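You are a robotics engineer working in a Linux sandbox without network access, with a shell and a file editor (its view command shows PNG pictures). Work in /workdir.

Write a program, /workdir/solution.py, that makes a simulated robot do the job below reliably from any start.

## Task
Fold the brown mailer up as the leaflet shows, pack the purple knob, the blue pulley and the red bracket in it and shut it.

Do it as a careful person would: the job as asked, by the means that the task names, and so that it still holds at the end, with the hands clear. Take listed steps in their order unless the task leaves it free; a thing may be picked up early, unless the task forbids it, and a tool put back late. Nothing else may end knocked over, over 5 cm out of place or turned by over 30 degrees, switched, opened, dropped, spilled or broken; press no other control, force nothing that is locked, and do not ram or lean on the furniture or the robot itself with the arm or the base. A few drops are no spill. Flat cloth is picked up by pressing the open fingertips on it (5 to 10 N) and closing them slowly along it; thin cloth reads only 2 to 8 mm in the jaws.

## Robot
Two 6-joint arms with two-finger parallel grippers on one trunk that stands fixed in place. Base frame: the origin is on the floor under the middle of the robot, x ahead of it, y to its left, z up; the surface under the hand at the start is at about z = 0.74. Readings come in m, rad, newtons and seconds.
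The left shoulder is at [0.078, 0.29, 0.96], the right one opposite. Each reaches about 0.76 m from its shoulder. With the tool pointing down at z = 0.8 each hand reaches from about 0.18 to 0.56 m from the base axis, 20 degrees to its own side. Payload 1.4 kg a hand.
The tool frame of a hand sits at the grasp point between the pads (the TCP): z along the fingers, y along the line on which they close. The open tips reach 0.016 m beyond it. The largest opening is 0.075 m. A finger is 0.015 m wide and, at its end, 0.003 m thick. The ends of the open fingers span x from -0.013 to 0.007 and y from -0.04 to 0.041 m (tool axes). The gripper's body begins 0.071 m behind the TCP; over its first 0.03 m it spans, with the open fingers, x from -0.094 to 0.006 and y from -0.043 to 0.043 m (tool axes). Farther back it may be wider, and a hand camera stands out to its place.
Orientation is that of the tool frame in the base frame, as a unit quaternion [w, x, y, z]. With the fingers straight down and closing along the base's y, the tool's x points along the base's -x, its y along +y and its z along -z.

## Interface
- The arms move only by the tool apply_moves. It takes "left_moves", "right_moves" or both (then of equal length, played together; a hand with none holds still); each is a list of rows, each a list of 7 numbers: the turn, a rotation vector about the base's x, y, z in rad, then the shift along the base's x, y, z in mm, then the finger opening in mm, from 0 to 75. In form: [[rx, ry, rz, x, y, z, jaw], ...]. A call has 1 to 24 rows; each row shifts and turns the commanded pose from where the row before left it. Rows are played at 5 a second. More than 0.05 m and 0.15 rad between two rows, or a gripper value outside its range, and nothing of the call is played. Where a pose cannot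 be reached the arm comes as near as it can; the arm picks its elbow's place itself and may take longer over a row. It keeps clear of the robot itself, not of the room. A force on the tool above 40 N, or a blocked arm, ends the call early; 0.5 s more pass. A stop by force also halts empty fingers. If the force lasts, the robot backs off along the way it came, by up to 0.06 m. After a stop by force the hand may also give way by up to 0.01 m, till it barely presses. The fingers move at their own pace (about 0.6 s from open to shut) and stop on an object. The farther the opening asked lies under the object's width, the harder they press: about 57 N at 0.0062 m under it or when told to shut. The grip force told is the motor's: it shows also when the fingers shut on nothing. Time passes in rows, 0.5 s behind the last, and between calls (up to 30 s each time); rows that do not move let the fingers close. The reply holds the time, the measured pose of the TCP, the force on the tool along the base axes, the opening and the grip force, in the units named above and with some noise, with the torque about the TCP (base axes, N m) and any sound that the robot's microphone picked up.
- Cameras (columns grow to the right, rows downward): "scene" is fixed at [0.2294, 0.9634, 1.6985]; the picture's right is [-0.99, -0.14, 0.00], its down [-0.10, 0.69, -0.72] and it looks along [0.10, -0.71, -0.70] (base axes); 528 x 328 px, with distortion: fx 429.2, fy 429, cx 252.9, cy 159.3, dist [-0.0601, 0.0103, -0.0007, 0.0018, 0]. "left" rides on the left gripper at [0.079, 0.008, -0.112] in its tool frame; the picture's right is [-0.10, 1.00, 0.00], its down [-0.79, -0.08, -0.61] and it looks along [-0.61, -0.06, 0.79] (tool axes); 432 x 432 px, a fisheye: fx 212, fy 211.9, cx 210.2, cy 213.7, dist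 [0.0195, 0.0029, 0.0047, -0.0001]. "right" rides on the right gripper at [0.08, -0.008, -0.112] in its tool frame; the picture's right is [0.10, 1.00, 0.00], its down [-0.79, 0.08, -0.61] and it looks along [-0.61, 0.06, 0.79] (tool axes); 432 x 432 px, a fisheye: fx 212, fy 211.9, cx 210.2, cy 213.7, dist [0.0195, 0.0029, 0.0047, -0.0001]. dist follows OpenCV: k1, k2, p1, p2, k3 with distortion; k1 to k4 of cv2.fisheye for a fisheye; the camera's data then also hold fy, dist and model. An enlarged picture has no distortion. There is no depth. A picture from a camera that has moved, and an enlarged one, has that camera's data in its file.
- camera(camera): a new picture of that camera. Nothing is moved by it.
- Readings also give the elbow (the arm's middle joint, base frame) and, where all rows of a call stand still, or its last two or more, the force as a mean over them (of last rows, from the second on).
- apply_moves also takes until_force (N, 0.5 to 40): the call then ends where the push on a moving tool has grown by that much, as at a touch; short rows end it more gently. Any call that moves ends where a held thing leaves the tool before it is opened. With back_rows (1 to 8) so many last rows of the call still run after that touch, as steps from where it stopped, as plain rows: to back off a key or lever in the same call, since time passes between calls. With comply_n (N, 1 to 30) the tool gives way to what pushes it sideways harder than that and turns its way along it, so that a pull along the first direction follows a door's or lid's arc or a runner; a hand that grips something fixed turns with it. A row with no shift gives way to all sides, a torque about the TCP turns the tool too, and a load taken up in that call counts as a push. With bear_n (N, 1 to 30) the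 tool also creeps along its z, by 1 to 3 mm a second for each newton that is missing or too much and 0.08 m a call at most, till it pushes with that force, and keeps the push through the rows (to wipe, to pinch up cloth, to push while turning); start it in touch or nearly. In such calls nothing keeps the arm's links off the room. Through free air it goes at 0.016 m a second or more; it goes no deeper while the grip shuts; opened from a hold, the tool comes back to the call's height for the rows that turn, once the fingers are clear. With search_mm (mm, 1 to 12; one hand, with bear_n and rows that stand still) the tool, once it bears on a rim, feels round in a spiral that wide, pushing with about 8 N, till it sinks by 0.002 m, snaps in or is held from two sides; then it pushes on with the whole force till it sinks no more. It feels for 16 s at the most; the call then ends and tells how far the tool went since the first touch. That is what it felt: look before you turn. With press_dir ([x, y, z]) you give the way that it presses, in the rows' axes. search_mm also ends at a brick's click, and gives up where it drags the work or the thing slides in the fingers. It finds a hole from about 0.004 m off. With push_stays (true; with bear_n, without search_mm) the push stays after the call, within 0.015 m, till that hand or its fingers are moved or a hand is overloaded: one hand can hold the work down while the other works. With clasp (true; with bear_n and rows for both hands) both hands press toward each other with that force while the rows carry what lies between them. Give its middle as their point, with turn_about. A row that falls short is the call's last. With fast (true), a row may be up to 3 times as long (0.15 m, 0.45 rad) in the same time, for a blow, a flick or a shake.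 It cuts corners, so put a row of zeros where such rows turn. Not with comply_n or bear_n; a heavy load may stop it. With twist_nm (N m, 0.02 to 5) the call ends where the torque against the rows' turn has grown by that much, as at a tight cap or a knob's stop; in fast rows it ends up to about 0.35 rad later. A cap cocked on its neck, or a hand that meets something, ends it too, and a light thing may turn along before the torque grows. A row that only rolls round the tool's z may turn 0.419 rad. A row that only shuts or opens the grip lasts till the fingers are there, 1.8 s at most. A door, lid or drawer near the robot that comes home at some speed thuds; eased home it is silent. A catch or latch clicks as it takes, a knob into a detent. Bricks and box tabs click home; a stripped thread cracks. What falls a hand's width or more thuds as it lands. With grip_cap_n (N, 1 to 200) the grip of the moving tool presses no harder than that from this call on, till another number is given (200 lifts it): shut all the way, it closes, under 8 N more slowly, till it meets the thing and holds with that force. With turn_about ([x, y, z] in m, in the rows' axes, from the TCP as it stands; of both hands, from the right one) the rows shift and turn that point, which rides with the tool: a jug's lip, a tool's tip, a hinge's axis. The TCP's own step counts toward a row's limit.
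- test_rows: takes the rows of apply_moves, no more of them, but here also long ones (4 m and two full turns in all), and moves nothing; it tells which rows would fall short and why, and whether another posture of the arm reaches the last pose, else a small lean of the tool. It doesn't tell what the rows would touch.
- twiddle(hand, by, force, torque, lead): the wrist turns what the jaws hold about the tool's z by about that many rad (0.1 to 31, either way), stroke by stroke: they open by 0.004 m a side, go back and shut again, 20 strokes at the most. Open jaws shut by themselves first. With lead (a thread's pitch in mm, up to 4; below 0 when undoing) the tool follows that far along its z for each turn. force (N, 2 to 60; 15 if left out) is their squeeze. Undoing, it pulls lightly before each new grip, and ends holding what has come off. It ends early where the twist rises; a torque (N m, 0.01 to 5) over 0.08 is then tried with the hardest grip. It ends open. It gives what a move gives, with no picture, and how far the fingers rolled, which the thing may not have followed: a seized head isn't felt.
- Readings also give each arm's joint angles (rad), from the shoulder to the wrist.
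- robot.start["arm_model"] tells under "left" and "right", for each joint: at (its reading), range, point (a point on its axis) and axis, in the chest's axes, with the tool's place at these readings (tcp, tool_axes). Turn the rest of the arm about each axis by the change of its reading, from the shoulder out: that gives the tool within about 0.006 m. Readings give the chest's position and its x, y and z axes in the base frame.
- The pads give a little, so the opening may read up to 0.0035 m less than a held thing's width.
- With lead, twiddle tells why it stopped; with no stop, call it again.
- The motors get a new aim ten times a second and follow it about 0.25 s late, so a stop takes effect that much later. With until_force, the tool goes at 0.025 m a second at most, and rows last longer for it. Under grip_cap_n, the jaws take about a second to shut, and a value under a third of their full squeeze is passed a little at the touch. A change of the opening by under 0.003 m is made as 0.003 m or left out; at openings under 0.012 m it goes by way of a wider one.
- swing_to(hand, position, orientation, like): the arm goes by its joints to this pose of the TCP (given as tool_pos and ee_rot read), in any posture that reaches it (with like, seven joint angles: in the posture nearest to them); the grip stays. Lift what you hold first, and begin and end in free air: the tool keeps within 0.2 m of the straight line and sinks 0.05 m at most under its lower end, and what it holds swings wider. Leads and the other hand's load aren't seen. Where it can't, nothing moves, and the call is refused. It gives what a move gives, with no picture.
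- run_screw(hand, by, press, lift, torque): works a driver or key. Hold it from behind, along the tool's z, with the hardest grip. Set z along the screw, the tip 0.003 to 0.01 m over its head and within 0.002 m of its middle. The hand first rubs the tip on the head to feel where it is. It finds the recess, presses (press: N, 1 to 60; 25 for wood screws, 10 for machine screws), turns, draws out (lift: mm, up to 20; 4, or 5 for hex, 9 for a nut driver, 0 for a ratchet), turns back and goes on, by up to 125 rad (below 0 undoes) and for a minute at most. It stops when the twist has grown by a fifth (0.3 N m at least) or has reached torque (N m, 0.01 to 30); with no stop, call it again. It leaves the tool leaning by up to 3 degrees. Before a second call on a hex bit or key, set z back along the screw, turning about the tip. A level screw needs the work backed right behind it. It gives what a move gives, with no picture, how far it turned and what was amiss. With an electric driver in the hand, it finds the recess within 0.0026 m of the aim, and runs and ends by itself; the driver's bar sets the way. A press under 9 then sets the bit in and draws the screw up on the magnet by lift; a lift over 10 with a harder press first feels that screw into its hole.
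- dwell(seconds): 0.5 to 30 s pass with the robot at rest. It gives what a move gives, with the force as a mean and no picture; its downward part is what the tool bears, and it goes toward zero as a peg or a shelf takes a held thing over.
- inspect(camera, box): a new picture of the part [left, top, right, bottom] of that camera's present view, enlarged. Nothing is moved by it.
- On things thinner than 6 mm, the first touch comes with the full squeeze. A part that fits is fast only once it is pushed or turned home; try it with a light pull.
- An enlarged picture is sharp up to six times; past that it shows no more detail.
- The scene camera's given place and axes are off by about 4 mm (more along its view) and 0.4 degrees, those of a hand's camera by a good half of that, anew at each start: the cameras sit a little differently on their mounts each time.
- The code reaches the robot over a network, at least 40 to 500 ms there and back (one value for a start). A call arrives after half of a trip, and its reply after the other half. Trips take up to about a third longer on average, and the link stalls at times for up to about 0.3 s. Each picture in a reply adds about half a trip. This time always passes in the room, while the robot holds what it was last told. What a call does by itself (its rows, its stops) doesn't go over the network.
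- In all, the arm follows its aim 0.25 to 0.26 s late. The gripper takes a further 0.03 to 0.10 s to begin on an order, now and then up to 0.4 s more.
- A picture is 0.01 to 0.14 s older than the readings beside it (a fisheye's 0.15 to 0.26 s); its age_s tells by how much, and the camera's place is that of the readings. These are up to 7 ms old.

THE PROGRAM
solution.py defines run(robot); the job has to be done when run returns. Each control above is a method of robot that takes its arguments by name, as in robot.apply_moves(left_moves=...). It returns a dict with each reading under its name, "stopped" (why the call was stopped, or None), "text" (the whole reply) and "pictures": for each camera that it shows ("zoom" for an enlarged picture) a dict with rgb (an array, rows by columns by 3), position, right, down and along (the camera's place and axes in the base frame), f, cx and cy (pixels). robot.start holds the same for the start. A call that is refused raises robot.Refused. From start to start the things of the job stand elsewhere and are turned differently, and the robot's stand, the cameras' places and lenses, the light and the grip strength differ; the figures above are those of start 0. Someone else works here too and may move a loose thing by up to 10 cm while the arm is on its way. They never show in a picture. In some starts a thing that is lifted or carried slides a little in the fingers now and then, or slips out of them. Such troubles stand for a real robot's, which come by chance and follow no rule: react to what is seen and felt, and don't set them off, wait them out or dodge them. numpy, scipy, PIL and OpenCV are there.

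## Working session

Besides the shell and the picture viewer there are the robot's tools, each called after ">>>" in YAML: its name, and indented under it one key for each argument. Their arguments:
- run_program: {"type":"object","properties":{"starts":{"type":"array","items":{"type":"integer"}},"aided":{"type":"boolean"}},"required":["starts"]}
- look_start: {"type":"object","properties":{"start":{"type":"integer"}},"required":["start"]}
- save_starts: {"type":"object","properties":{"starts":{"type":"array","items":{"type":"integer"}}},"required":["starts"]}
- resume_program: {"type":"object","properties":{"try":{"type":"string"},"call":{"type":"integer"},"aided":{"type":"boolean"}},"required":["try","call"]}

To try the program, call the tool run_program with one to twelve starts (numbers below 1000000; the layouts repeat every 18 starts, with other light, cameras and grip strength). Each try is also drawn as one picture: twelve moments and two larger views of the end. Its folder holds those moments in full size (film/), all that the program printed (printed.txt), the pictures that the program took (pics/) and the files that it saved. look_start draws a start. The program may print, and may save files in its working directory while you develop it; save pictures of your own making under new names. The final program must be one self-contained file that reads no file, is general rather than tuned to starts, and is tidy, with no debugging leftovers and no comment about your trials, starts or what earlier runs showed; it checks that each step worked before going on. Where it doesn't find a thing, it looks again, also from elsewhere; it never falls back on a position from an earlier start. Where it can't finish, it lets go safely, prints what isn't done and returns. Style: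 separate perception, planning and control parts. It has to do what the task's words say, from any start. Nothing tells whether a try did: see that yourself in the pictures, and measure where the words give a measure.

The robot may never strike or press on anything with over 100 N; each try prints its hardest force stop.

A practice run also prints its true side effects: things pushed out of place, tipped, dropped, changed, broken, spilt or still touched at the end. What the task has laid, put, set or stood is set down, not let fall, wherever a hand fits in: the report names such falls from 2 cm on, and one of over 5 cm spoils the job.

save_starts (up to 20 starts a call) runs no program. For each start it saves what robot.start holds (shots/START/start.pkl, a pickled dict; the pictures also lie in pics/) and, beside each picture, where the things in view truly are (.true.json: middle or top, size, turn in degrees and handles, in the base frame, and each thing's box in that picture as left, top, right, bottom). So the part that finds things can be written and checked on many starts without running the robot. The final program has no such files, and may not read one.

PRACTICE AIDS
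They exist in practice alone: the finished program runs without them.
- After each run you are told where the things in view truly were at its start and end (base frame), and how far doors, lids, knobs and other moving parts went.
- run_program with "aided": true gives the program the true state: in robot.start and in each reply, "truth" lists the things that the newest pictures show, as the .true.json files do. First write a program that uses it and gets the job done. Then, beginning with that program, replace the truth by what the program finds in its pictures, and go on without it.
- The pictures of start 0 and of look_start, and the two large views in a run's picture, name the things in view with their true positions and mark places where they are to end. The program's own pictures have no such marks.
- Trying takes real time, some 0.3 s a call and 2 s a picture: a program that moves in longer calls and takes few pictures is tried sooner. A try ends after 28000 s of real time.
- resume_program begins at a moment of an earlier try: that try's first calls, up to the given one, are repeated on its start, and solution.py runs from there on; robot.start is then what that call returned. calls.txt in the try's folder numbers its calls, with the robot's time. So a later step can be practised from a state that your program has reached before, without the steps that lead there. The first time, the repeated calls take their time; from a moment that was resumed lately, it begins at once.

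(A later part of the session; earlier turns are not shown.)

```bash
cd /workdir && ls -la src dev && wc -l src/*.py && cat dev/build.py && cat src/0* 2>/dev/null; cat src/1_geometry.py src/2_models.py
```

```text
dev:
total 196
drwxr-xr-x  3 agent agent  4096 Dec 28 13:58 .
drwxr-xr-x 10 agent agent  4096 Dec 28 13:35 ..
drwxr-xr-x  2 agent agent  4096 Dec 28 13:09 __pycache__
-rw-r--r--  1 agent agent   448 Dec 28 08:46 armov.py
-rw-r--r--  1 agent agent  1534 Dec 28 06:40 body.py
-rw-r--r--  1 agent agent   172 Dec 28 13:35 build.py
-rw-r--r--  1 agent agent  1005 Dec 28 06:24 cal1.py
-rw-r--r--  1 agent agent  1364 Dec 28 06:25 cal2.py
-rw-r--r--  1 agent agent 11891 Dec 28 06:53 ctl.py
-rw-r--r--  1 agent agent   215 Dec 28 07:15 dry.py
-rw-r--r--  1 agent agent  6419 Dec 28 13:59 dry2.py
-rw-r--r--  1 agent agent  5400 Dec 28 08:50 fast.py
-rw-r--r--  1 agent agent  7643 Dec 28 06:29 geo.py
-rw-r--r--  1 agent agent  1069 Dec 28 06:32 grip.py
-rw-r--r--  1 agent agent   336 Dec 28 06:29 mont.py
-rw-r--r--  1 agent agent   777 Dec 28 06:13 montage.py
-rw-r--r--  1 agent agent 12067 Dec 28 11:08 mv.py
-rw-r--r--  1 agent agent  1434 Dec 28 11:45 o_ear.py
-rw-r--r--  1 agent agent  1585 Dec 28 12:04 o_lid.py
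-rw-r--r--  1 agent agent   745 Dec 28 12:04 o_lid2.py
-rw-r--r--  1 agent agent  1631 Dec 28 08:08 opt.py
-rw-r--r--  1 agent agent  1174 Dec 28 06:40 ov.py
-rw-r--r--  1 agent agent   861 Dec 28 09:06 plot.py
-rw-r--r--  1 agent agent  2792 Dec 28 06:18 pnp.py
-rw-r--r--  1 agent agent  1137 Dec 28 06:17 rect0.py
-rw-r--r--  1 agent agent  2891 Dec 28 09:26 st2.py
-rw-r--r--  1 agent agent  6386 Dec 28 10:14 st3.py
-rw-r--r--  1 agent agent  5351 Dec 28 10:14 st4.py
-rw-r--r--  1 agent agent  7784 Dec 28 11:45 st5.py
-rw-r--r--  1 agent agent 11607 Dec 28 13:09 st6.py
-rw-r--r--  1 agent agent 13149 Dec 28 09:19 steps.py
-rw-r--r--  1 agent agent   800 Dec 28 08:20 topv.py
-rw-r--r--  1 agent agent  1572 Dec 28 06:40 tri.py
-rw-r--r--  1 agent agent  2925 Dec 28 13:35 tru.py

src:
total 100
drwxr-xr-x  2 agent agent  4096 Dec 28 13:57 .
drwxr-xr-x 10 agent agent  4096 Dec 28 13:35 ..
-rw-r--r--  1 agent agent  3341 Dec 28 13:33 1_geometry.py
-rw-r--r--  1 agent agent 10889 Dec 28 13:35 2_models.py
-rw-r--r--  1 agent agent 16427 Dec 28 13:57 3_perception.py
-rw-r--r--  1 agent agent  8859 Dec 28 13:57 4_control.py
-rw-r--r--  1 agent agent  7092 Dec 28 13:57 5_planning.py
-rw-r--r--  1 agent agent  6813 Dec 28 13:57 6_bench.py
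-rw-r--r--  1 agent agent 24694 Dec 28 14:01 7_steps.py
  128 src/1_geometry.py
  245 src/2_models.py
  304 src/3_perception.py
  201 src/4_control.py
  159 src/5_planning.py
  143 src/6_bench.py
  428 src/7_steps.py
 1608 total
"""concatenate src/*.py -> prog.py"""
import glob
open('/workdir/prog.py','w').write(''.join(open(f).read() for f in sorted(glob.glob('/workdir/src/*.py'))).rstrip()+'\n')
"""Folds a flat mailer into a box, packs three parts in it and shuts it.

Lengths are in mm, angles in degrees and forces in N unless a name says otherwise.
The box frame has its origin under the middle of the floor; u points to the lid,
v to the left and z up. Work on one side is written for the left hand and is
mirrored for the right one.
"""
import itertools
import re
from collections import namedtuple
from dataclasses import dataclass, field, replace

import cv2
import numpy as np
from scipy.optimize import least_squares, minimize


class Setback(Exception):
    """A step did not do what it should have done."""


# ======================================================================================
# Geometry
# ======================================================================================

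TABLE = 740.0
MIRROR = np.diag([1.0, -1.0, 1.0, 1.0])


def sind(angle):
    return np.sin(np.radians(angle))


def cosd(angle):
    return np.cos(np.radians(angle))


def unit(vectors):
    vectors = np.asarray(vectors, float)
    return vectors / np.maximum(np.linalg.norm(vectors, axis=-1, keepdims=True), 1e-12)


def rotation(vector):
    """The matrix of a rotation vector in rad."""
    return cv2.Rodrigues(np.asarray(vector, float))[0]


def rotation_vector(matrix):
    return cv2.Rodrigues(np.ascontiguousarray(matrix[:3, :3]))[0].ravel()


def rot_x(angle):
    return rotation([np.radians(angle), 0, 0])


def rot_y(angle):
    return rotation([0, np.radians(angle), 0])


def rot_z(angle):
    return rotation([0, 0, np.radians(angle)])


def nearest_rotation(matrix):
    left, _, right = np.linalg.svd(matrix)
    return left @ right


def make_pose(turn=None, place=(0, 0, 0)):
    pose = np.eye(4)
    if turn is not None:
        pose[:3, :3] = turn
    pose[:3, 3] = place
    return pose


def shift(x=0, y=0, z=0):
    return make_pose(None, (x, y, z))


def small_motion(numbers):
    """The pose of three shifts followed by a rotation vector in degrees."""
    return make_pose(rotation(np.radians(numbers[3:6])), numbers[:3])


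def inverse(pose):
    return make_pose(pose[:3, :3].T, -pose[:3, :3].T @ pose[:3, 3])


def transform(pose, points):
    return np.asarray(points, float) @ pose[:3, :3].T + pose[:3, 3]


def turn_about(point, axis, angle):
    turn = rotation(np.asarray(axis, float) * np.radians(angle))
    return make_pose(turn, point - turn @ np.asarray(point, float))


def turn_between(start, end):
    """The rotation vector, in base axes, that leads from one pose to another."""
    return rotation_vector(end[:3, :3] @ start[:3, :3].T)


def blend(start, end, share):
    turn = rotation(share * turn_between(start, end)) @ start[:3, :3]
    return make_pose(turn, start[:3, 3] + share * (end[:3, 3] - start[:3, 3]))


def heading(pose):
    return np.degrees(np.arctan2(-pose[0, 1], pose[1, 1]))


def on_table(x, y, yaw=0):
    return make_pose(rot_z(yaw), (x, y, TABLE))


def laid_flat(pose):
    return on_table(pose[0, 3], pose[1, 3], heading(pose))


def in_polygon(points, polygon):
    sides = np.roll(polygon, -1, 0) - polygon
    to = points[:, None, :2] - polygon
    spans = (to[..., 1] < 0) != (to[..., 1] < sides[:, 1])
    before = to[..., 0] < sides[:, 0] * to[..., 1] / np.where(sides[:, 1] == 0, 1e-9, sides[:, 1])
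    return (spans & before).sum(1) % 2 == 1


# ======================================================================================
# Models: the mailer, the parts, the hand and the arm
# ======================================================================================

CARD = 2.8
BACK_U, LID_U, TUCK_U = 61.5, 119.0, 238.6
WALL_V, WING_V, INNER_V = 95.0, 87.0, 163.0
WALL_HEIGHT = 61.0

Panel = namedtuple("Panel", "parent hinge axis outline")


def make_panels():
    """The blank's panels as they lie flat. Those on the right end in '_r'."""
    notch = [(-120 + 10.5 * sind(a), 10.5 * cosd(a)) for a in range(0, 181, 30)]
    corner = [(269 + 22 * sind(a), -60.7 - 22 * cosd(a)) for a in np.linspace(0, 90, 5)]
    tuck = [(TUCK_U, -82.7)] + corner
    ear = [(64.8, 95), (117.3, 95), (115.3, 127.8), (101.7, 152.5), (68.7, 152.5), (64.8, 148.5)]
    inner = [(58.7, 163), (56, 219), (44, 219), (42, 222.3), (22.7, 222.3), (21, 219)]
    wing = [(122, 87.3), (231.7, 87.3), (215, 136), (172.7, 136), (157.7, 128.5), (144.3, 120),
            (134.3, 112), (127.7, 103.5), (123.7, 95)]
    middle = {
        "floor": (None, (0, 0), (0, 0), [(-61.5, -98.2), (61.5, -98.2), (61.5, 98.2), (-61.5, 98.2)]),
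        "front": ("floor", (-BACK_U, 0), (0, 1),
                  [(-61.5, -95.3), (-61.5, 95.3), (-120, 95.3)] + notch + [(-120, -95.3)]),
        "back": ("floor", (BACK_U, 0), (0, -1), [(61.5, -95.3), (119.2, -95.3), (119.2, 95.3), (61.5, 95.3)]),
        "lid": ("back", (LID_U, 0), (0, -1), [(119.2, -87.3), (238.6, -87.3), (238.6, 87.3), (119.2, 87.3)]),
        "tuck": ("lid", (TUCK_U, 0), (0, -1), tuck + [(u, -v) for u, v in tuck[::-1]]),
    }
    left = {
        "back_ear": ("back", WALL_V, ear),
        "front_ear": ("front", WALL_V, [(-u - 0.3, v) for u, v in ear[::-1]]),
        "outer": ("floor", 98.3, [(-61.5, 98.2), (61.5, 98.2), (63, 103.5), (63, 156.4), (-63, 156.4), (-63, 103.5)]),
        "top": ("outer", 156.4, [(-58.7, 156.4), (58.7, 156.4), (58.7, 163), (-58.7, 163)]),
        "inner": ("top", INNER_V, inner + [(-u, v) for u, v in inner[::-1]]),
        "wing": ("lid", WING_V, wing),
    }
    table = dict(middle)
    for name, (parent, v, outline) in left.items():
        table[name] = (parent, (0, v), (1, 0), outline)
        table[name + "_r"] = (parent if parent in middle else parent + "_r", (0, -v), (-1, 0),
                              [(u, -w) for u, w in outline[::-1]])
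    return {name: Panel(parent, np.array([*hinge, CARD / 2]), np.array([*axis, 0.0]), np.array(outline, float))
            for name, (parent, hinge, axis, outline) in table.items()}


PANELS = make_panels()


def panel_pose(name, folds):
    """Where a panel's flat coordinates lie in the box frame when the creases have these angles."""
    panel = PANELS[name]
    if panel.parent is None:
        return np.eye(4)
    return panel_pose(panel.parent, folds) @ turn_about(panel.hinge, panel.axis, folds.get(name, 0))


def lineage(name):
    """The creases that move a panel."""
    return [] if PANELS[name].parent is None else [name] + lineage(PANELS[name].parent)


@dataclass
class Box:
    """The mailer's pose in the base frame and the angles of its creases."""
    pose: np.ndarray
    folds: dict = field(default_factory=dict)

    def __getitem__(self, crease):
        return self.folds.get(crease, 0.0)

    def panel(self, name):
        return self.pose @ panel_pose(name, self.folds)

    def folded(self, **angles):
        return Box(self.pose, {**self.folds, **angles})

    def placed(self, pose):
        return Box(pose, self.folds)


def prism(outline, low, high):
    return np.array([(x, y, z) for x, y in outline for z in (low, high)], float)


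def disc(radius, low, high):
    return prism([(radius * cosd(a), radius * sind(a)) for a in range(0, 360, 20)], low, high)


# hues: the part's range on a circle of 180; hull: its corners as it lies on the table;
# grip_yaws: the tool's turns about the part at which the jaws hold it well (None: any).
Part = namedtuple("Part", "name hues hull grip_yaws")
PART_HEIGHT = 20.0
PARTS = (
    Part("purple knob", (119, 148), np.vstack([disc(22, 0, 10), disc(9, 10, 20)]), None),
    Part("blue pulley", (99, 118), disc(21, 0, 20), None),
    Part("red bracket", (168, 186), prism([(-31, -15), (31, -15), (0, 16)], 0, 20), (0, 180)),
)

TIP = 16.0
TOOL_DOWN = np.diag([-1.0, 1.0, -1.0])


def make_finger():
    """Points on the faces of one finger in tool axes; y = 0 is its pad."""
    stations = [-41, -30, -20, -10, 0, 8, 16]
    depths = np.arange(16, -41, -2.0)
    backs = np.interp(depths, stations, [-70, -52, -42, -32, -23, -15, -7])
    thicknesses = np.interp(depths, stations, [22, 18, 13, 9, 5.5, 4, 2.5])
    return np.array([(x, y, z) for z, back, thickness in zip(depths, backs, thicknesses)
                     for x in np.linspace(back, 5, 6) for y in (0, thickness)])


FINGER = make_finger()


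def finger_points(jaw, finger=0):
    """Points of the finger on the tool's +y side (1), its -y side (-1) or of both (0)."""
    points = FINGER + [0, jaw / 2, 0]
    return np.concatenate([points * [1, side, 1] for side in ((finger,) if finger else (1, -1))])


class Kinematics:
    """The six working joints of one arm, as its readings give them."""

    JOINTS = [0, 1, 3, 4, 5, 6]

    def __init__(self, model, chest):
        self.reference = np.array(model["at"])[self.JOINTS]
        self.limits = np.array(model["range"])[self.JOINTS]
        self.points = 1000 * np.array(model["point"])[self.JOINTS] + chest
        self.axes = unit(np.array(model["axis"])[self.JOINTS])
        self.tool = make_pose(nearest_rotation(np.array(model["tool_axes"]).T), 1000 * np.array(model["tcp"]) + chest)

    def chain(self, joints):
        """The tool's pose, a point on each joint's axis and the axes."""
        turn, place = np.eye(3), np.zeros(3)
        points, axes = np.empty((6, 3)), np.empty((6, 3))
        for i, angle in enumerate(joints - self.reference):
            points[i], axes[i] = turn @ self.points[i] + place, turn @ self.axes[i]
            turn = turn @ rotation(self.axes[i] * angle)
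            place = points[i] - turn @ self.points[i]
        return make_pose(turn, place) @ self.tool, points, axes

    def forward(self, joints):
        return self.chain(joints)[0]

    def tip_jacobian(self, joints):
        tool, points, axes = self.chain(joints)
        return np.cross(axes, transform(tool, [0, 0, TIP]) - points).T

    def solve(self, goal, joints, limits=None):
        """The joints nearest to a pose, and by how many mm and degrees they miss it.

        At a joint's limit the fingertip keeps its place and the turn gives way.
        """
        low, high = (self.limits if limits is None else limits).T
        joints = np.clip(joints, low, high)
        weights = np.array([1, 1, 1, 25, 25, 25.0])
        for _ in range(40):
            tool, points, axes = self.chain(joints)
            tip = transform(tool, [0, 0, TIP])
            jacobian = np.hstack([np.cross(axes, tip - points), axes]).T * weights[:, None]
            error = np.r_[transform(goal, [0, 0, TIP]) - tip, turn_between(tool, goal)] * weights
            free = np.ones(6, bool)
            for _ in range(3):
                step, columns = np.zeros(6), jacobian[:, free]
                step[free] = np.linalg.solve(columns.T @ columns + 2 * np.eye(free.sum()), columns.T @ error)
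                blocked = ((joints <= low) & (step < 0)) | ((joints >= high) & (step > 0))
                if not blocked.any():
                    break
                free &= ~blocked
            size = np.abs(step).max()
            if size < 2e-5:
                break
            joints = np.clip(joints + step * min(1, 0.25 / size), low, high)
        return joints, np.linalg.norm(error[:3]), np.degrees(np.linalg.norm(error[3:]) / 25)


class Arm:
    """Maps joint readings to where the tool and its camera truly are.

    The errors are joint offsets, a small motion of the shoulder and one of the camera on its
    mount; they are fitted to sightings of the camera's true pose. The wrist sags under gravity.
    """

    ERROR_SPREAD = np.array([0.3, 0.3, 0.4, 4, 4, 4, 20, 20, 20, 0.6, 0.6, 1.5, 2, 2, 4, 0.3, 0.3, 0.4])
    SAG_PER_NM = np.radians([0, 0.05, 0.05, 0.6, 1.4, 0])
    LINK_MASSES = np.array([1.4, 1.0, 0.45, 0.4, 0.75])
    LIMIT_MARGIN = 0.05

    def __init__(self, kinematics, given_mount):
        self.kinematics = kinematics
        self.given_mount = given_mount
        self.sightings = []
        self._set_errors(np.zeros(18))

    def _set_errors(self, errors):
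        shoulder = shift(*self.kinematics.points[0])
        self.errors = errors
        self.base = shoulder @ small_motion(errors[6:12]) @ inverse(shoulder)
        self.mount = self.given_mount @ small_motion(errors[12:])

    def _sag(self, joints):
        tool, points, axes = self.kinematics.chain(joints)
        centres = np.vstack([(points[1:4] + points[2:5]) / 2, points[4], transform(tool, [-40, 0, -110])])
        levers = centres[None] - points[:, None]
        torques = (levers[..., 0] * axes[:, None, 1] - levers[..., 1] * axes[:, None, 0]) * self.LINK_MASSES * 9.81e-3
        return self.SAG_PER_NM * np.triu(torques, -1).sum(1)

    def _offsets(self, joints):
        return np.radians(self.errors[:6]) + self._sag(joints)

    def tool(self, joints):
        return self.base @ self.kinematics.forward(joints + self._offsets(joints))

    def camera(self, joints):
        return self.tool(joints) @ self.mount

    def solve(self, goal, joints):
        """The readings at which the tool truly has this pose, and the miss in mm and degrees."""
        for _ in range(2):
            offsets = self._offsets(joints)
            limits = self.kinematics.limits + offsets[:, None] + [self.LIMIT_MARGIN, -self.LIMIT_MARGIN]
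            true_joints, miss, lean = self.kinematics.solve(inverse(self.base) @ goal, joints + offsets, limits)
            joints = true_joints - offsets
        return joints, miss, lean

    def learn(self, joints, camera_pose):
        """Adds a sighting and fits the errors anew; returns each sighting's remaining miss in mm."""
        self.sightings.append((joints + self._sag(joints), camera_pose))

        def residuals(errors):
            self._set_errors(errors)
            misses = []
            for sagged, seen in self.sightings:
                tool, true = self.base @ self.kinematics.forward(sagged + np.radians(errors[:6])), seen @ inverse(self.mount)
                misses.append(np.r_[true[:3, 3] - tool[:3, 3], np.degrees(turn_between(tool, true)) / 0.2])
            return np.r_[np.ravel(misses), errors / self.ERROR_SPREAD]

        best = least_squares(residuals, self.errors, x_scale=self.ERROR_SPREAD, loss="soft_l1", f_scale=2)
        self._set_errors(best.x)
        return np.linalg.norm(best.fun[:-18].reshape(-1, 6), axis=1)
```

```bash
cd /workdir && cat src/4_control.py src/5_planning.py
```

```text
# ======================================================================================
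# Control
# ======================================================================================

NO_PUSH = (0.0, 0.0, 0.0)
ROWS_PER_CALL = 24

# What a hand grips, the opening that it read and the tool's height while that thing rests on the table.
Hold = namedtuple("Hold", "thing width height")


@dataclass(frozen=True)
class Aim:
    """A true pose of the tool, its opening, the force that its tip exerts and the mm per row on the way there."""
    pose: np.ndarray
    jaw: float = 0.0
    push: np.ndarray = field(default_factory=lambda: np.zeros(3))
    step: float = 30.0

    def but(self, **changes):
        return replace(self, **changes)

    def eased(self):
        return replace(self, push=np.zeros(3))

    def backed_off(self, distance, step=25):
        return Aim(self.pose @ shift(z=-distance), self.jaw, step=step)

    def rows_to(self, goal):
        needs = (np.linalg.norm(goal.pose[:3, 3] - self.pose[:3, 3]) / goal.step,
                 np.linalg.norm(turn_between(self.pose, goal.pose)) / 0.11,
                 np.linalg.norm(goal.push - self.push) / 6, abs(goal.jaw - self.jaw) / 25)
        return max(1, int(np.ceil(max(needs))))

    def towards(self, goal, share):
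        return Aim(blend(self.pose, goal.pose, share), self.jaw + share * (goal.jaw - self.jaw),
                   self.push + share * (goal.push - self.push), goal.step)


def read_pose(reply, name):
    w, *axis = reply[name + "_ee_rot"]
    turn = unit(axis) * 2 * np.arctan2(np.linalg.norm(axis), w)
    return make_pose(rotation(turn), 1000 * np.array(reply[name + "_tool_pos"]))


class Hand:
    """One arm's readings and aims. Its joints are springs with friction, so the order lies beyond the aim."""

    STIFFNESS = np.array([80, 80, 80, 10, 10, 10.0])
    FRICTION_LAG = np.radians([0.35, 0.8, 0.8, 0.6, 0.45, 0.45])

    def __init__(self, name, start):
        self.name = name
        self.side = 1 if name == "left" else -1
        self.kinematics = Kinematics(start["arm_model"][name], 1000 * np.array(start["chest position"]))
        self.arm = Arm(self.kinematics, inverse(read_pose(start, name)) @ given_pose(start["pictures"][name]))
        self.travel = np.zeros(6)
        self.hold = None
        self.read(start)
        self.rest_here(self.width)

    def own(self, panel):
        """The name of this hand's panel of a pair."""
        return panel if self.side > 0 else panel + "_r"

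    def own_folds(self, **angles):
        return {self.own(crease): angle for crease, angle in angles.items()}

    def read(self, reply):
        self.read_pose = read_pose(reply, self.name)
        self.joints = self.kinematics.solve(self.read_pose, np.array(reply[self.name + "_joint angles"])[Kinematics.JOINTS])[0]
        self.width = 1000 * reply[self.name + "_grip_width"]

    def rest_here(self, jaw):
        self.commanded = self.order = self.read_pose
        self.aim_joints = self.joints
        self.aim = Aim(self.tool(), min(jaw, 75.0))

    def tool(self):
        return self.arm.tool(self.joints)

    def tip_error(self):
        return transform(self.tool(), [0, 0, TIP]) - transform(self.aim.pose, [0, 0, TIP])

    def learn(self, camera_pose):
        misses = self.arm.learn(self.joints, camera_pose)
        self.aim = self.aim.but(pose=self.arm.tool(self.aim_joints))
        return misses

    def orders(self, path):
        """For each aim the pose to command, its joints and the way in which they last turned."""
        joints = settled = self.aim_joints
        travel, orders = self.travel, []
        for aim in path:
            joints, miss, _ = self.arm.solve(aim.pose, joints)
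            if miss > 3:
                raise Setback(f"the {self.name} arm cannot reach its aim")
            turning = np.abs(joints - settled) > np.radians(0.12)
            travel = np.where(turning, np.sign(joints - settled), 0.8 * travel)
            settled = np.where(turning, joints, settled)
            lead = self.FRICTION_LAG * travel + aim.push @ self.kinematics.tip_jacobian(joints) / 1000 / self.STIFFNESS
            orders.append((self.kinematics.forward(np.clip(joints + lead, *self.kinematics.limits.T)), joints, travel))
        return orders

    def rows(self, poses, jaws):
        """The rows that lead through these commanded poses, and the pose at which they end."""
        rows, now = [], self.commanded
        for pose, jaw in zip(poses, jaws):
            turn, step = turn_between(now, pose), pose[:3, 3] - now[:3, 3]
            share = min(1, 0.148 / max(np.linalg.norm(turn), 1e-9), 49.5 / max(np.linalg.norm(step), 1e-9))
            now = make_pose(rotation(share * turn) @ now[:3, :3], now[:3, 3] + share * step)
            rows.append([float(number) for number in (*(share * turn), *(share * step), np.clip(jaw, 0, 75))])
        return rows, now


class Driver:
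    """Plays aims on the robot and takes its pictures."""

    def __init__(self, robot):
        self.robot = robot
        self.hands = (Hand("left", robot.start), Hand("right", robot.start))
        self.clicks = 0

    def move(self, aims, wait=0):
        """Leads each hand through its list of aims; lists of equal length keep in step. Then waits some rows."""
        paths = self._paths(aims, wait)
        orders = {hand: hand.orders(path) for hand, path in paths.items()}
        length, done, restarts = len(next(iter(paths.values()))), 0, 0
        while done < length:
            end = min(done + ROWS_PER_CALL, length)
            reply = self._play({hand: [(order[0], aim.jaw) for order, aim in zip(orders[hand][done:end], path[done:end])]
                                for hand, path in paths.items()}, end - done)
            stop = reply["stopped"]
            row = re.search(r"row (\d+)", stop or "")
            reached = done + int(row.group(1)) if row else end
            for hand, path in paths.items():
                hand.aim, (hand.order, hand.aim_joints, hand.travel) = path[reached - 1], orders[hand][reached - 1]
            if stop:
                self._after_stop(stop, restarts)
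                restarts += 1
            done = reached - 1 if stop else end
            self._check_holds()

    def dwell(self, seconds):
        self._read(self.robot.dwell(seconds=seconds))
        self._check_holds()

    def picture(self, hand):
        """A picture from a hand's camera, at the camera's true pose."""
        return Picture(self.robot.camera(camera=hand.name)["pictures"][hand.name], hand.arm.camera(hand.joints))

    def scene_picture(self):
        return Picture(self.robot.camera(camera="scene")["pictures"]["scene"])

    @staticmethod
    def _paths(aims, wait):
        counts = {hand: [start.rows_to(goal) for start, goal in zip([hand.aim] + goals, goals)]
                  for hand, goals in aims.items()}
        if len({len(goals) for goals in aims.values()}) == 1:
            counts = dict.fromkeys(aims, np.max(list(counts.values()), 0))
        paths = {hand: [start.towards(goal, (row + 1) / count)
                        for start, goal, count in zip([hand.aim] + goals, goals, counts[hand]) for row in range(count)]
                 for hand, goals in aims.items()}
        length = max(map(len, paths.values())) + wait
        return {hand: path + path[-1:] * (length - len(path)) for hand, path in paths.items()}

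    def _play(self, orders, length):
        moves, ends = {}, {}
        for hand in self.hands:
            if hand in orders or not np.allclose(hand.order, hand.commanded, atol=1e-3):
                poses, jaws = zip(*orders.get(hand, [(hand.order, hand.aim.jaw)] * length))
                moves[hand.name + "_moves"], ends[hand] = hand.rows(poses, jaws)
        if "fall short" in self.robot.test_rows(**moves)["text"]:
            raise Setback("an arm would meet the robot or the other arm")
        reply = self.robot.apply_moves(**moves)
        for hand, pose in ends.items():
            hand.commanded = pose
        self._read(reply)
        return reply

    def _read(self, reply):
        for hand in self.hands:
            hand.read(reply)
        self.clicks += str(reply.get("heard", "")).count("click")

    def _after_stop(self, stop, restarts):
        """Card that springs away from closing jaws stops a call too; only then does the move go on."""
        for hand in self.hands:
            hand.commanded = hand.read_pose
        if "left the tool" not in stop or restarts >= 4:
            for hand in self.hands:
                hand.rest_here(hand.aim.jaw)
            raise Setback(stop)

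    def _check_holds(self):
        for hand in self.hands:
            if hand.hold and hand.width < hand.hold.width / 2:
                hand.hold = None
                raise Setback(f"the {hand.name} hand lost its hold")


# ======================================================================================
# Planning
# ======================================================================================

PAD_MIDDLE = np.array([-1.5, 0, TIP])


def attitude(yaw, lean_u=0, lean_v=0):
    """The tool pointing down with the blade's back at this yaw, its body then leaned toward u and v."""
    return rotation(np.radians([-lean_v, lean_u, 0])) @ rot_z(yaw) @ TOOL_DOWN


def square_attitude(yaw, lean_u=0, lean_v=0):
    """Like attitude, but at a yaw of 90 the pads stay parallel to the creases that run along v."""
    return rot_y(lean_u) @ rot_x(-lean_v) @ rot_z(yaw) @ TOOL_DOWN


def tip_pose(point, turn, jaw=0, finger=0):
    """The tool with one fingertip (0: the middle of both) over a point, its lowest corner at the point's height."""
    tip = PAD_MIDDLE + [0, finger * jaw / 2, 0]
    sides = (tip[1], tip[1] + 2.5 * finger) if finger else (-jaw / 2 - 2.5, jaw / 2 + 2.5)
    place = point - turn @ tip
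    place[2] = point[2] - min((turn @ [x, y, TIP])[2] for x in (-7, 4) for y in sides)
    return make_pose(turn, place)


def behind(panel, folds, spot, turn, jaw=0, finger=0, gap=0):
    """The tool whose finger touches a panel's outer face, with the fingertip over a spot of the panel."""
    frame = panel_pose(panel, folds)
    tool = make_pose(turn, transform(frame, [*spot, 0]) - turn @ (PAD_MIDDLE + [0, finger * jaw / 2, 0]))
    points = transform(inverse(frame) @ tool, finger_points(jaw, finger))
    depth = points[in_polygon(points, PANELS[panel].outline), 2].max()
    return shift(*(-(depth + gap) * frame[:3, 2])) @ tool


def tilt(angle):
    """The box frame with its front raised about the back crease."""
    return turn_about((BACK_U, 0, CARD / 2), (0, 1, 0), angle)


def viewing(camera, target):
    """The tool whose camera stands at one point and sees another, clear of its own fingers."""
    line = np.subtract(target, camera)
    lean = np.degrees(np.arctan2(np.hypot(line[0], line[1]), -line[2])) - 8
    turn = rot_z(np.degrees(np.arctan2(line[1], line[0]))) @ attitude(0, -lean)
    return make_pose(turn, camera - turn @ [79, 0, -112])


class Reach:
    """Makes aims for one hand from poses in a frame, as the left hand sees it."""

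    def __init__(self, hand, frame):
        self.mirror = np.eye(4) if hand.side > 0 else MIRROR
        self.frame = frame @ self.mirror

    def vector(self, vector):
        return self.frame[:3, :3] @ np.asarray(vector, float)

    def local(self, pose):
        return inverse(self.frame) @ pose @ self.mirror

    def pose(self, tool, jaw=0, push=NO_PUSH, step=14):
        return Aim(self.frame @ tool @ self.mirror, jaw, self.vector(push), step)

    def tip(self, point, turn, jaw=0, finger=0, push=NO_PUSH, step=30):
        return self.pose(tip_pose(point, turn, jaw, finger), jaw, push, step)

    def beside(self, aim, offset, step=30):
        return Aim(shift(*self.vector(offset)) @ aim.pose, aim.jaw, step=step)


class WingGrip:
    """The poses of a hand that pinches the lid's wing and so steers the lid and the back wall.

    The pads turn on the card as the wall comes up: 'twist' is the tool's turn about them.
    """

    PAD = np.array([-3, 0, 5.0])

    def __init__(self, hand):
        self.hand = hand
        self.along, self.aside = 182.0, 0.0

    def tool(self, back, wing, twist, lid=0):
        turn = rot_x(-90) @ rot_y(twist) @ TOOL_DOWN
        grip = make_pose(turn, [self.along, 120, CARD / 2] - turn @ self.PAD)
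        return shift(y=self.aside) @ panel_pose("wing", {"back": back, "lid": lid, "wing": wing}) @ grip

    def aim(self, frame, back, wing, twist, lid=0, push=NO_PUSH, jaw=0, step=14):
        return Reach(self.hand, frame).pose(self.tool(back, wing, twist, lid), jaw, push, step)

    def refit(self, frame, back, wing, twist):
        """Takes over where the pads truly sit, given the pose that the hand was sent to."""
        true = transform(Reach(self.hand, frame).local(self.hand.tool()), self.PAD)
        planned = transform(self.tool(back, wing, twist), self.PAD)
        radii = [np.hypot(point[0] - BACK_U, point[2] - CARD / 2) for point in (true, planned)]
        self.along += np.clip(radii[0] - radii[1], -6, 6)
        self.aside += np.clip(true[1] - planned[1], -12, 12)


class FrontGrip:
    """The poses of a hand that pinches the front wall."""

    def __init__(self, hand, v):
        self.hand = hand
        turn = rot_y(-90) @ square_attitude(-90, 0, 22)
        self.grip = make_pose(turn, [-92, v, CARD / 2] - turn @ PAD_MIDDLE)

    def aim(self, frame, front, push=NO_PUSH, jaw=0, step=14):
        return Reach(self.hand, frame).pose(panel_pose("front", {"front": front}) @ self.grip, jaw, push, step)

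    def refit(self, frame):
        """Takes over where the pads truly sit; returns the wall's angle, which is that of the pads."""
        tool = Reach(self.hand, frame).local(self.hand.tool())
        front = np.degrees(np.arctan2(tool[0, 1], tool[2, 1]))
        self.grip = inverse(panel_pose("front", {"front": front})) @ tool
        return front


def curl_pose(outer, top, inner, lean_v, jaw=0, gap=None):
    """The tool whose inner finger leads the inner wall round, and its opening.

    With a gap, the jaws open until the other finger stands that far off the outer wall.
    """
    folds = {"outer": outer, "top": top, "inner": inner}
    turn = attitude(0, np.interp(outer + top, [60, 135], [-12, -24]), lean_v)
    for _ in range(1 if gap is None else 4):
        tool = behind("inner", folds, (-22, INNER_V + 42), turn, jaw, -1)
        if gap is not None:
            points = transform(tool, finger_points(jaw, 1))
            low = points[points[:, 2] < max(60, points[:, 2].min() + 1)]
            jaw = float(np.clip(jaw + (99.7 + gap - low[:, 1].min()) / cosd(lean_v), 0, 74))
    return tool, jaw


def cage_pose(back, lid, tuck, lean_u, depth, jaw=None):
    """The tool with one fingertip on the tuck flap, so far from its crease, and the other finger on the lid."""
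    folds = {"back": back, "lid": lid, "tuck": tuck}
    turn = square_attitude(-90, lean_u, 26)
    across = turn[:, 1] * np.sign(turn[0, 1])
    fingertip = transform(panel_pose("tuck", folds), [TUCK_U + depth, -10, 0])
    if jaw is None:
        frame = panel_pose("lid", folds)
        to_corner = transform(frame, [240, -10, 0]) - fingertip
        jaw = float(np.clip(max(to_corner @ frame[:3, 2] / (across @ frame[:3, 2]), to_corner @ across), 8, 74))
    return make_pose(turn, fingertip + across * jaw / 2 - turn @ PAD_MIDDLE), jaw


def joint_margin(hand, poses):
    """How many degrees the tightest joint has to spare along these poses; negative if one is out of reach."""
    joints, margin = np.radians([20, 20, 90, 40, 90, 0]), np.inf
    low, high = hand.kinematics.limits.T
    for pose in poses:
        joints, miss, lean = hand.arm.solve(pose, joints)
        spare = np.degrees(np.minimum(joints - low, high - joints) - Arm.LIMIT_MARGIN)
        margin = min(margin, spare.min() - miss - lean)
    return margin
```

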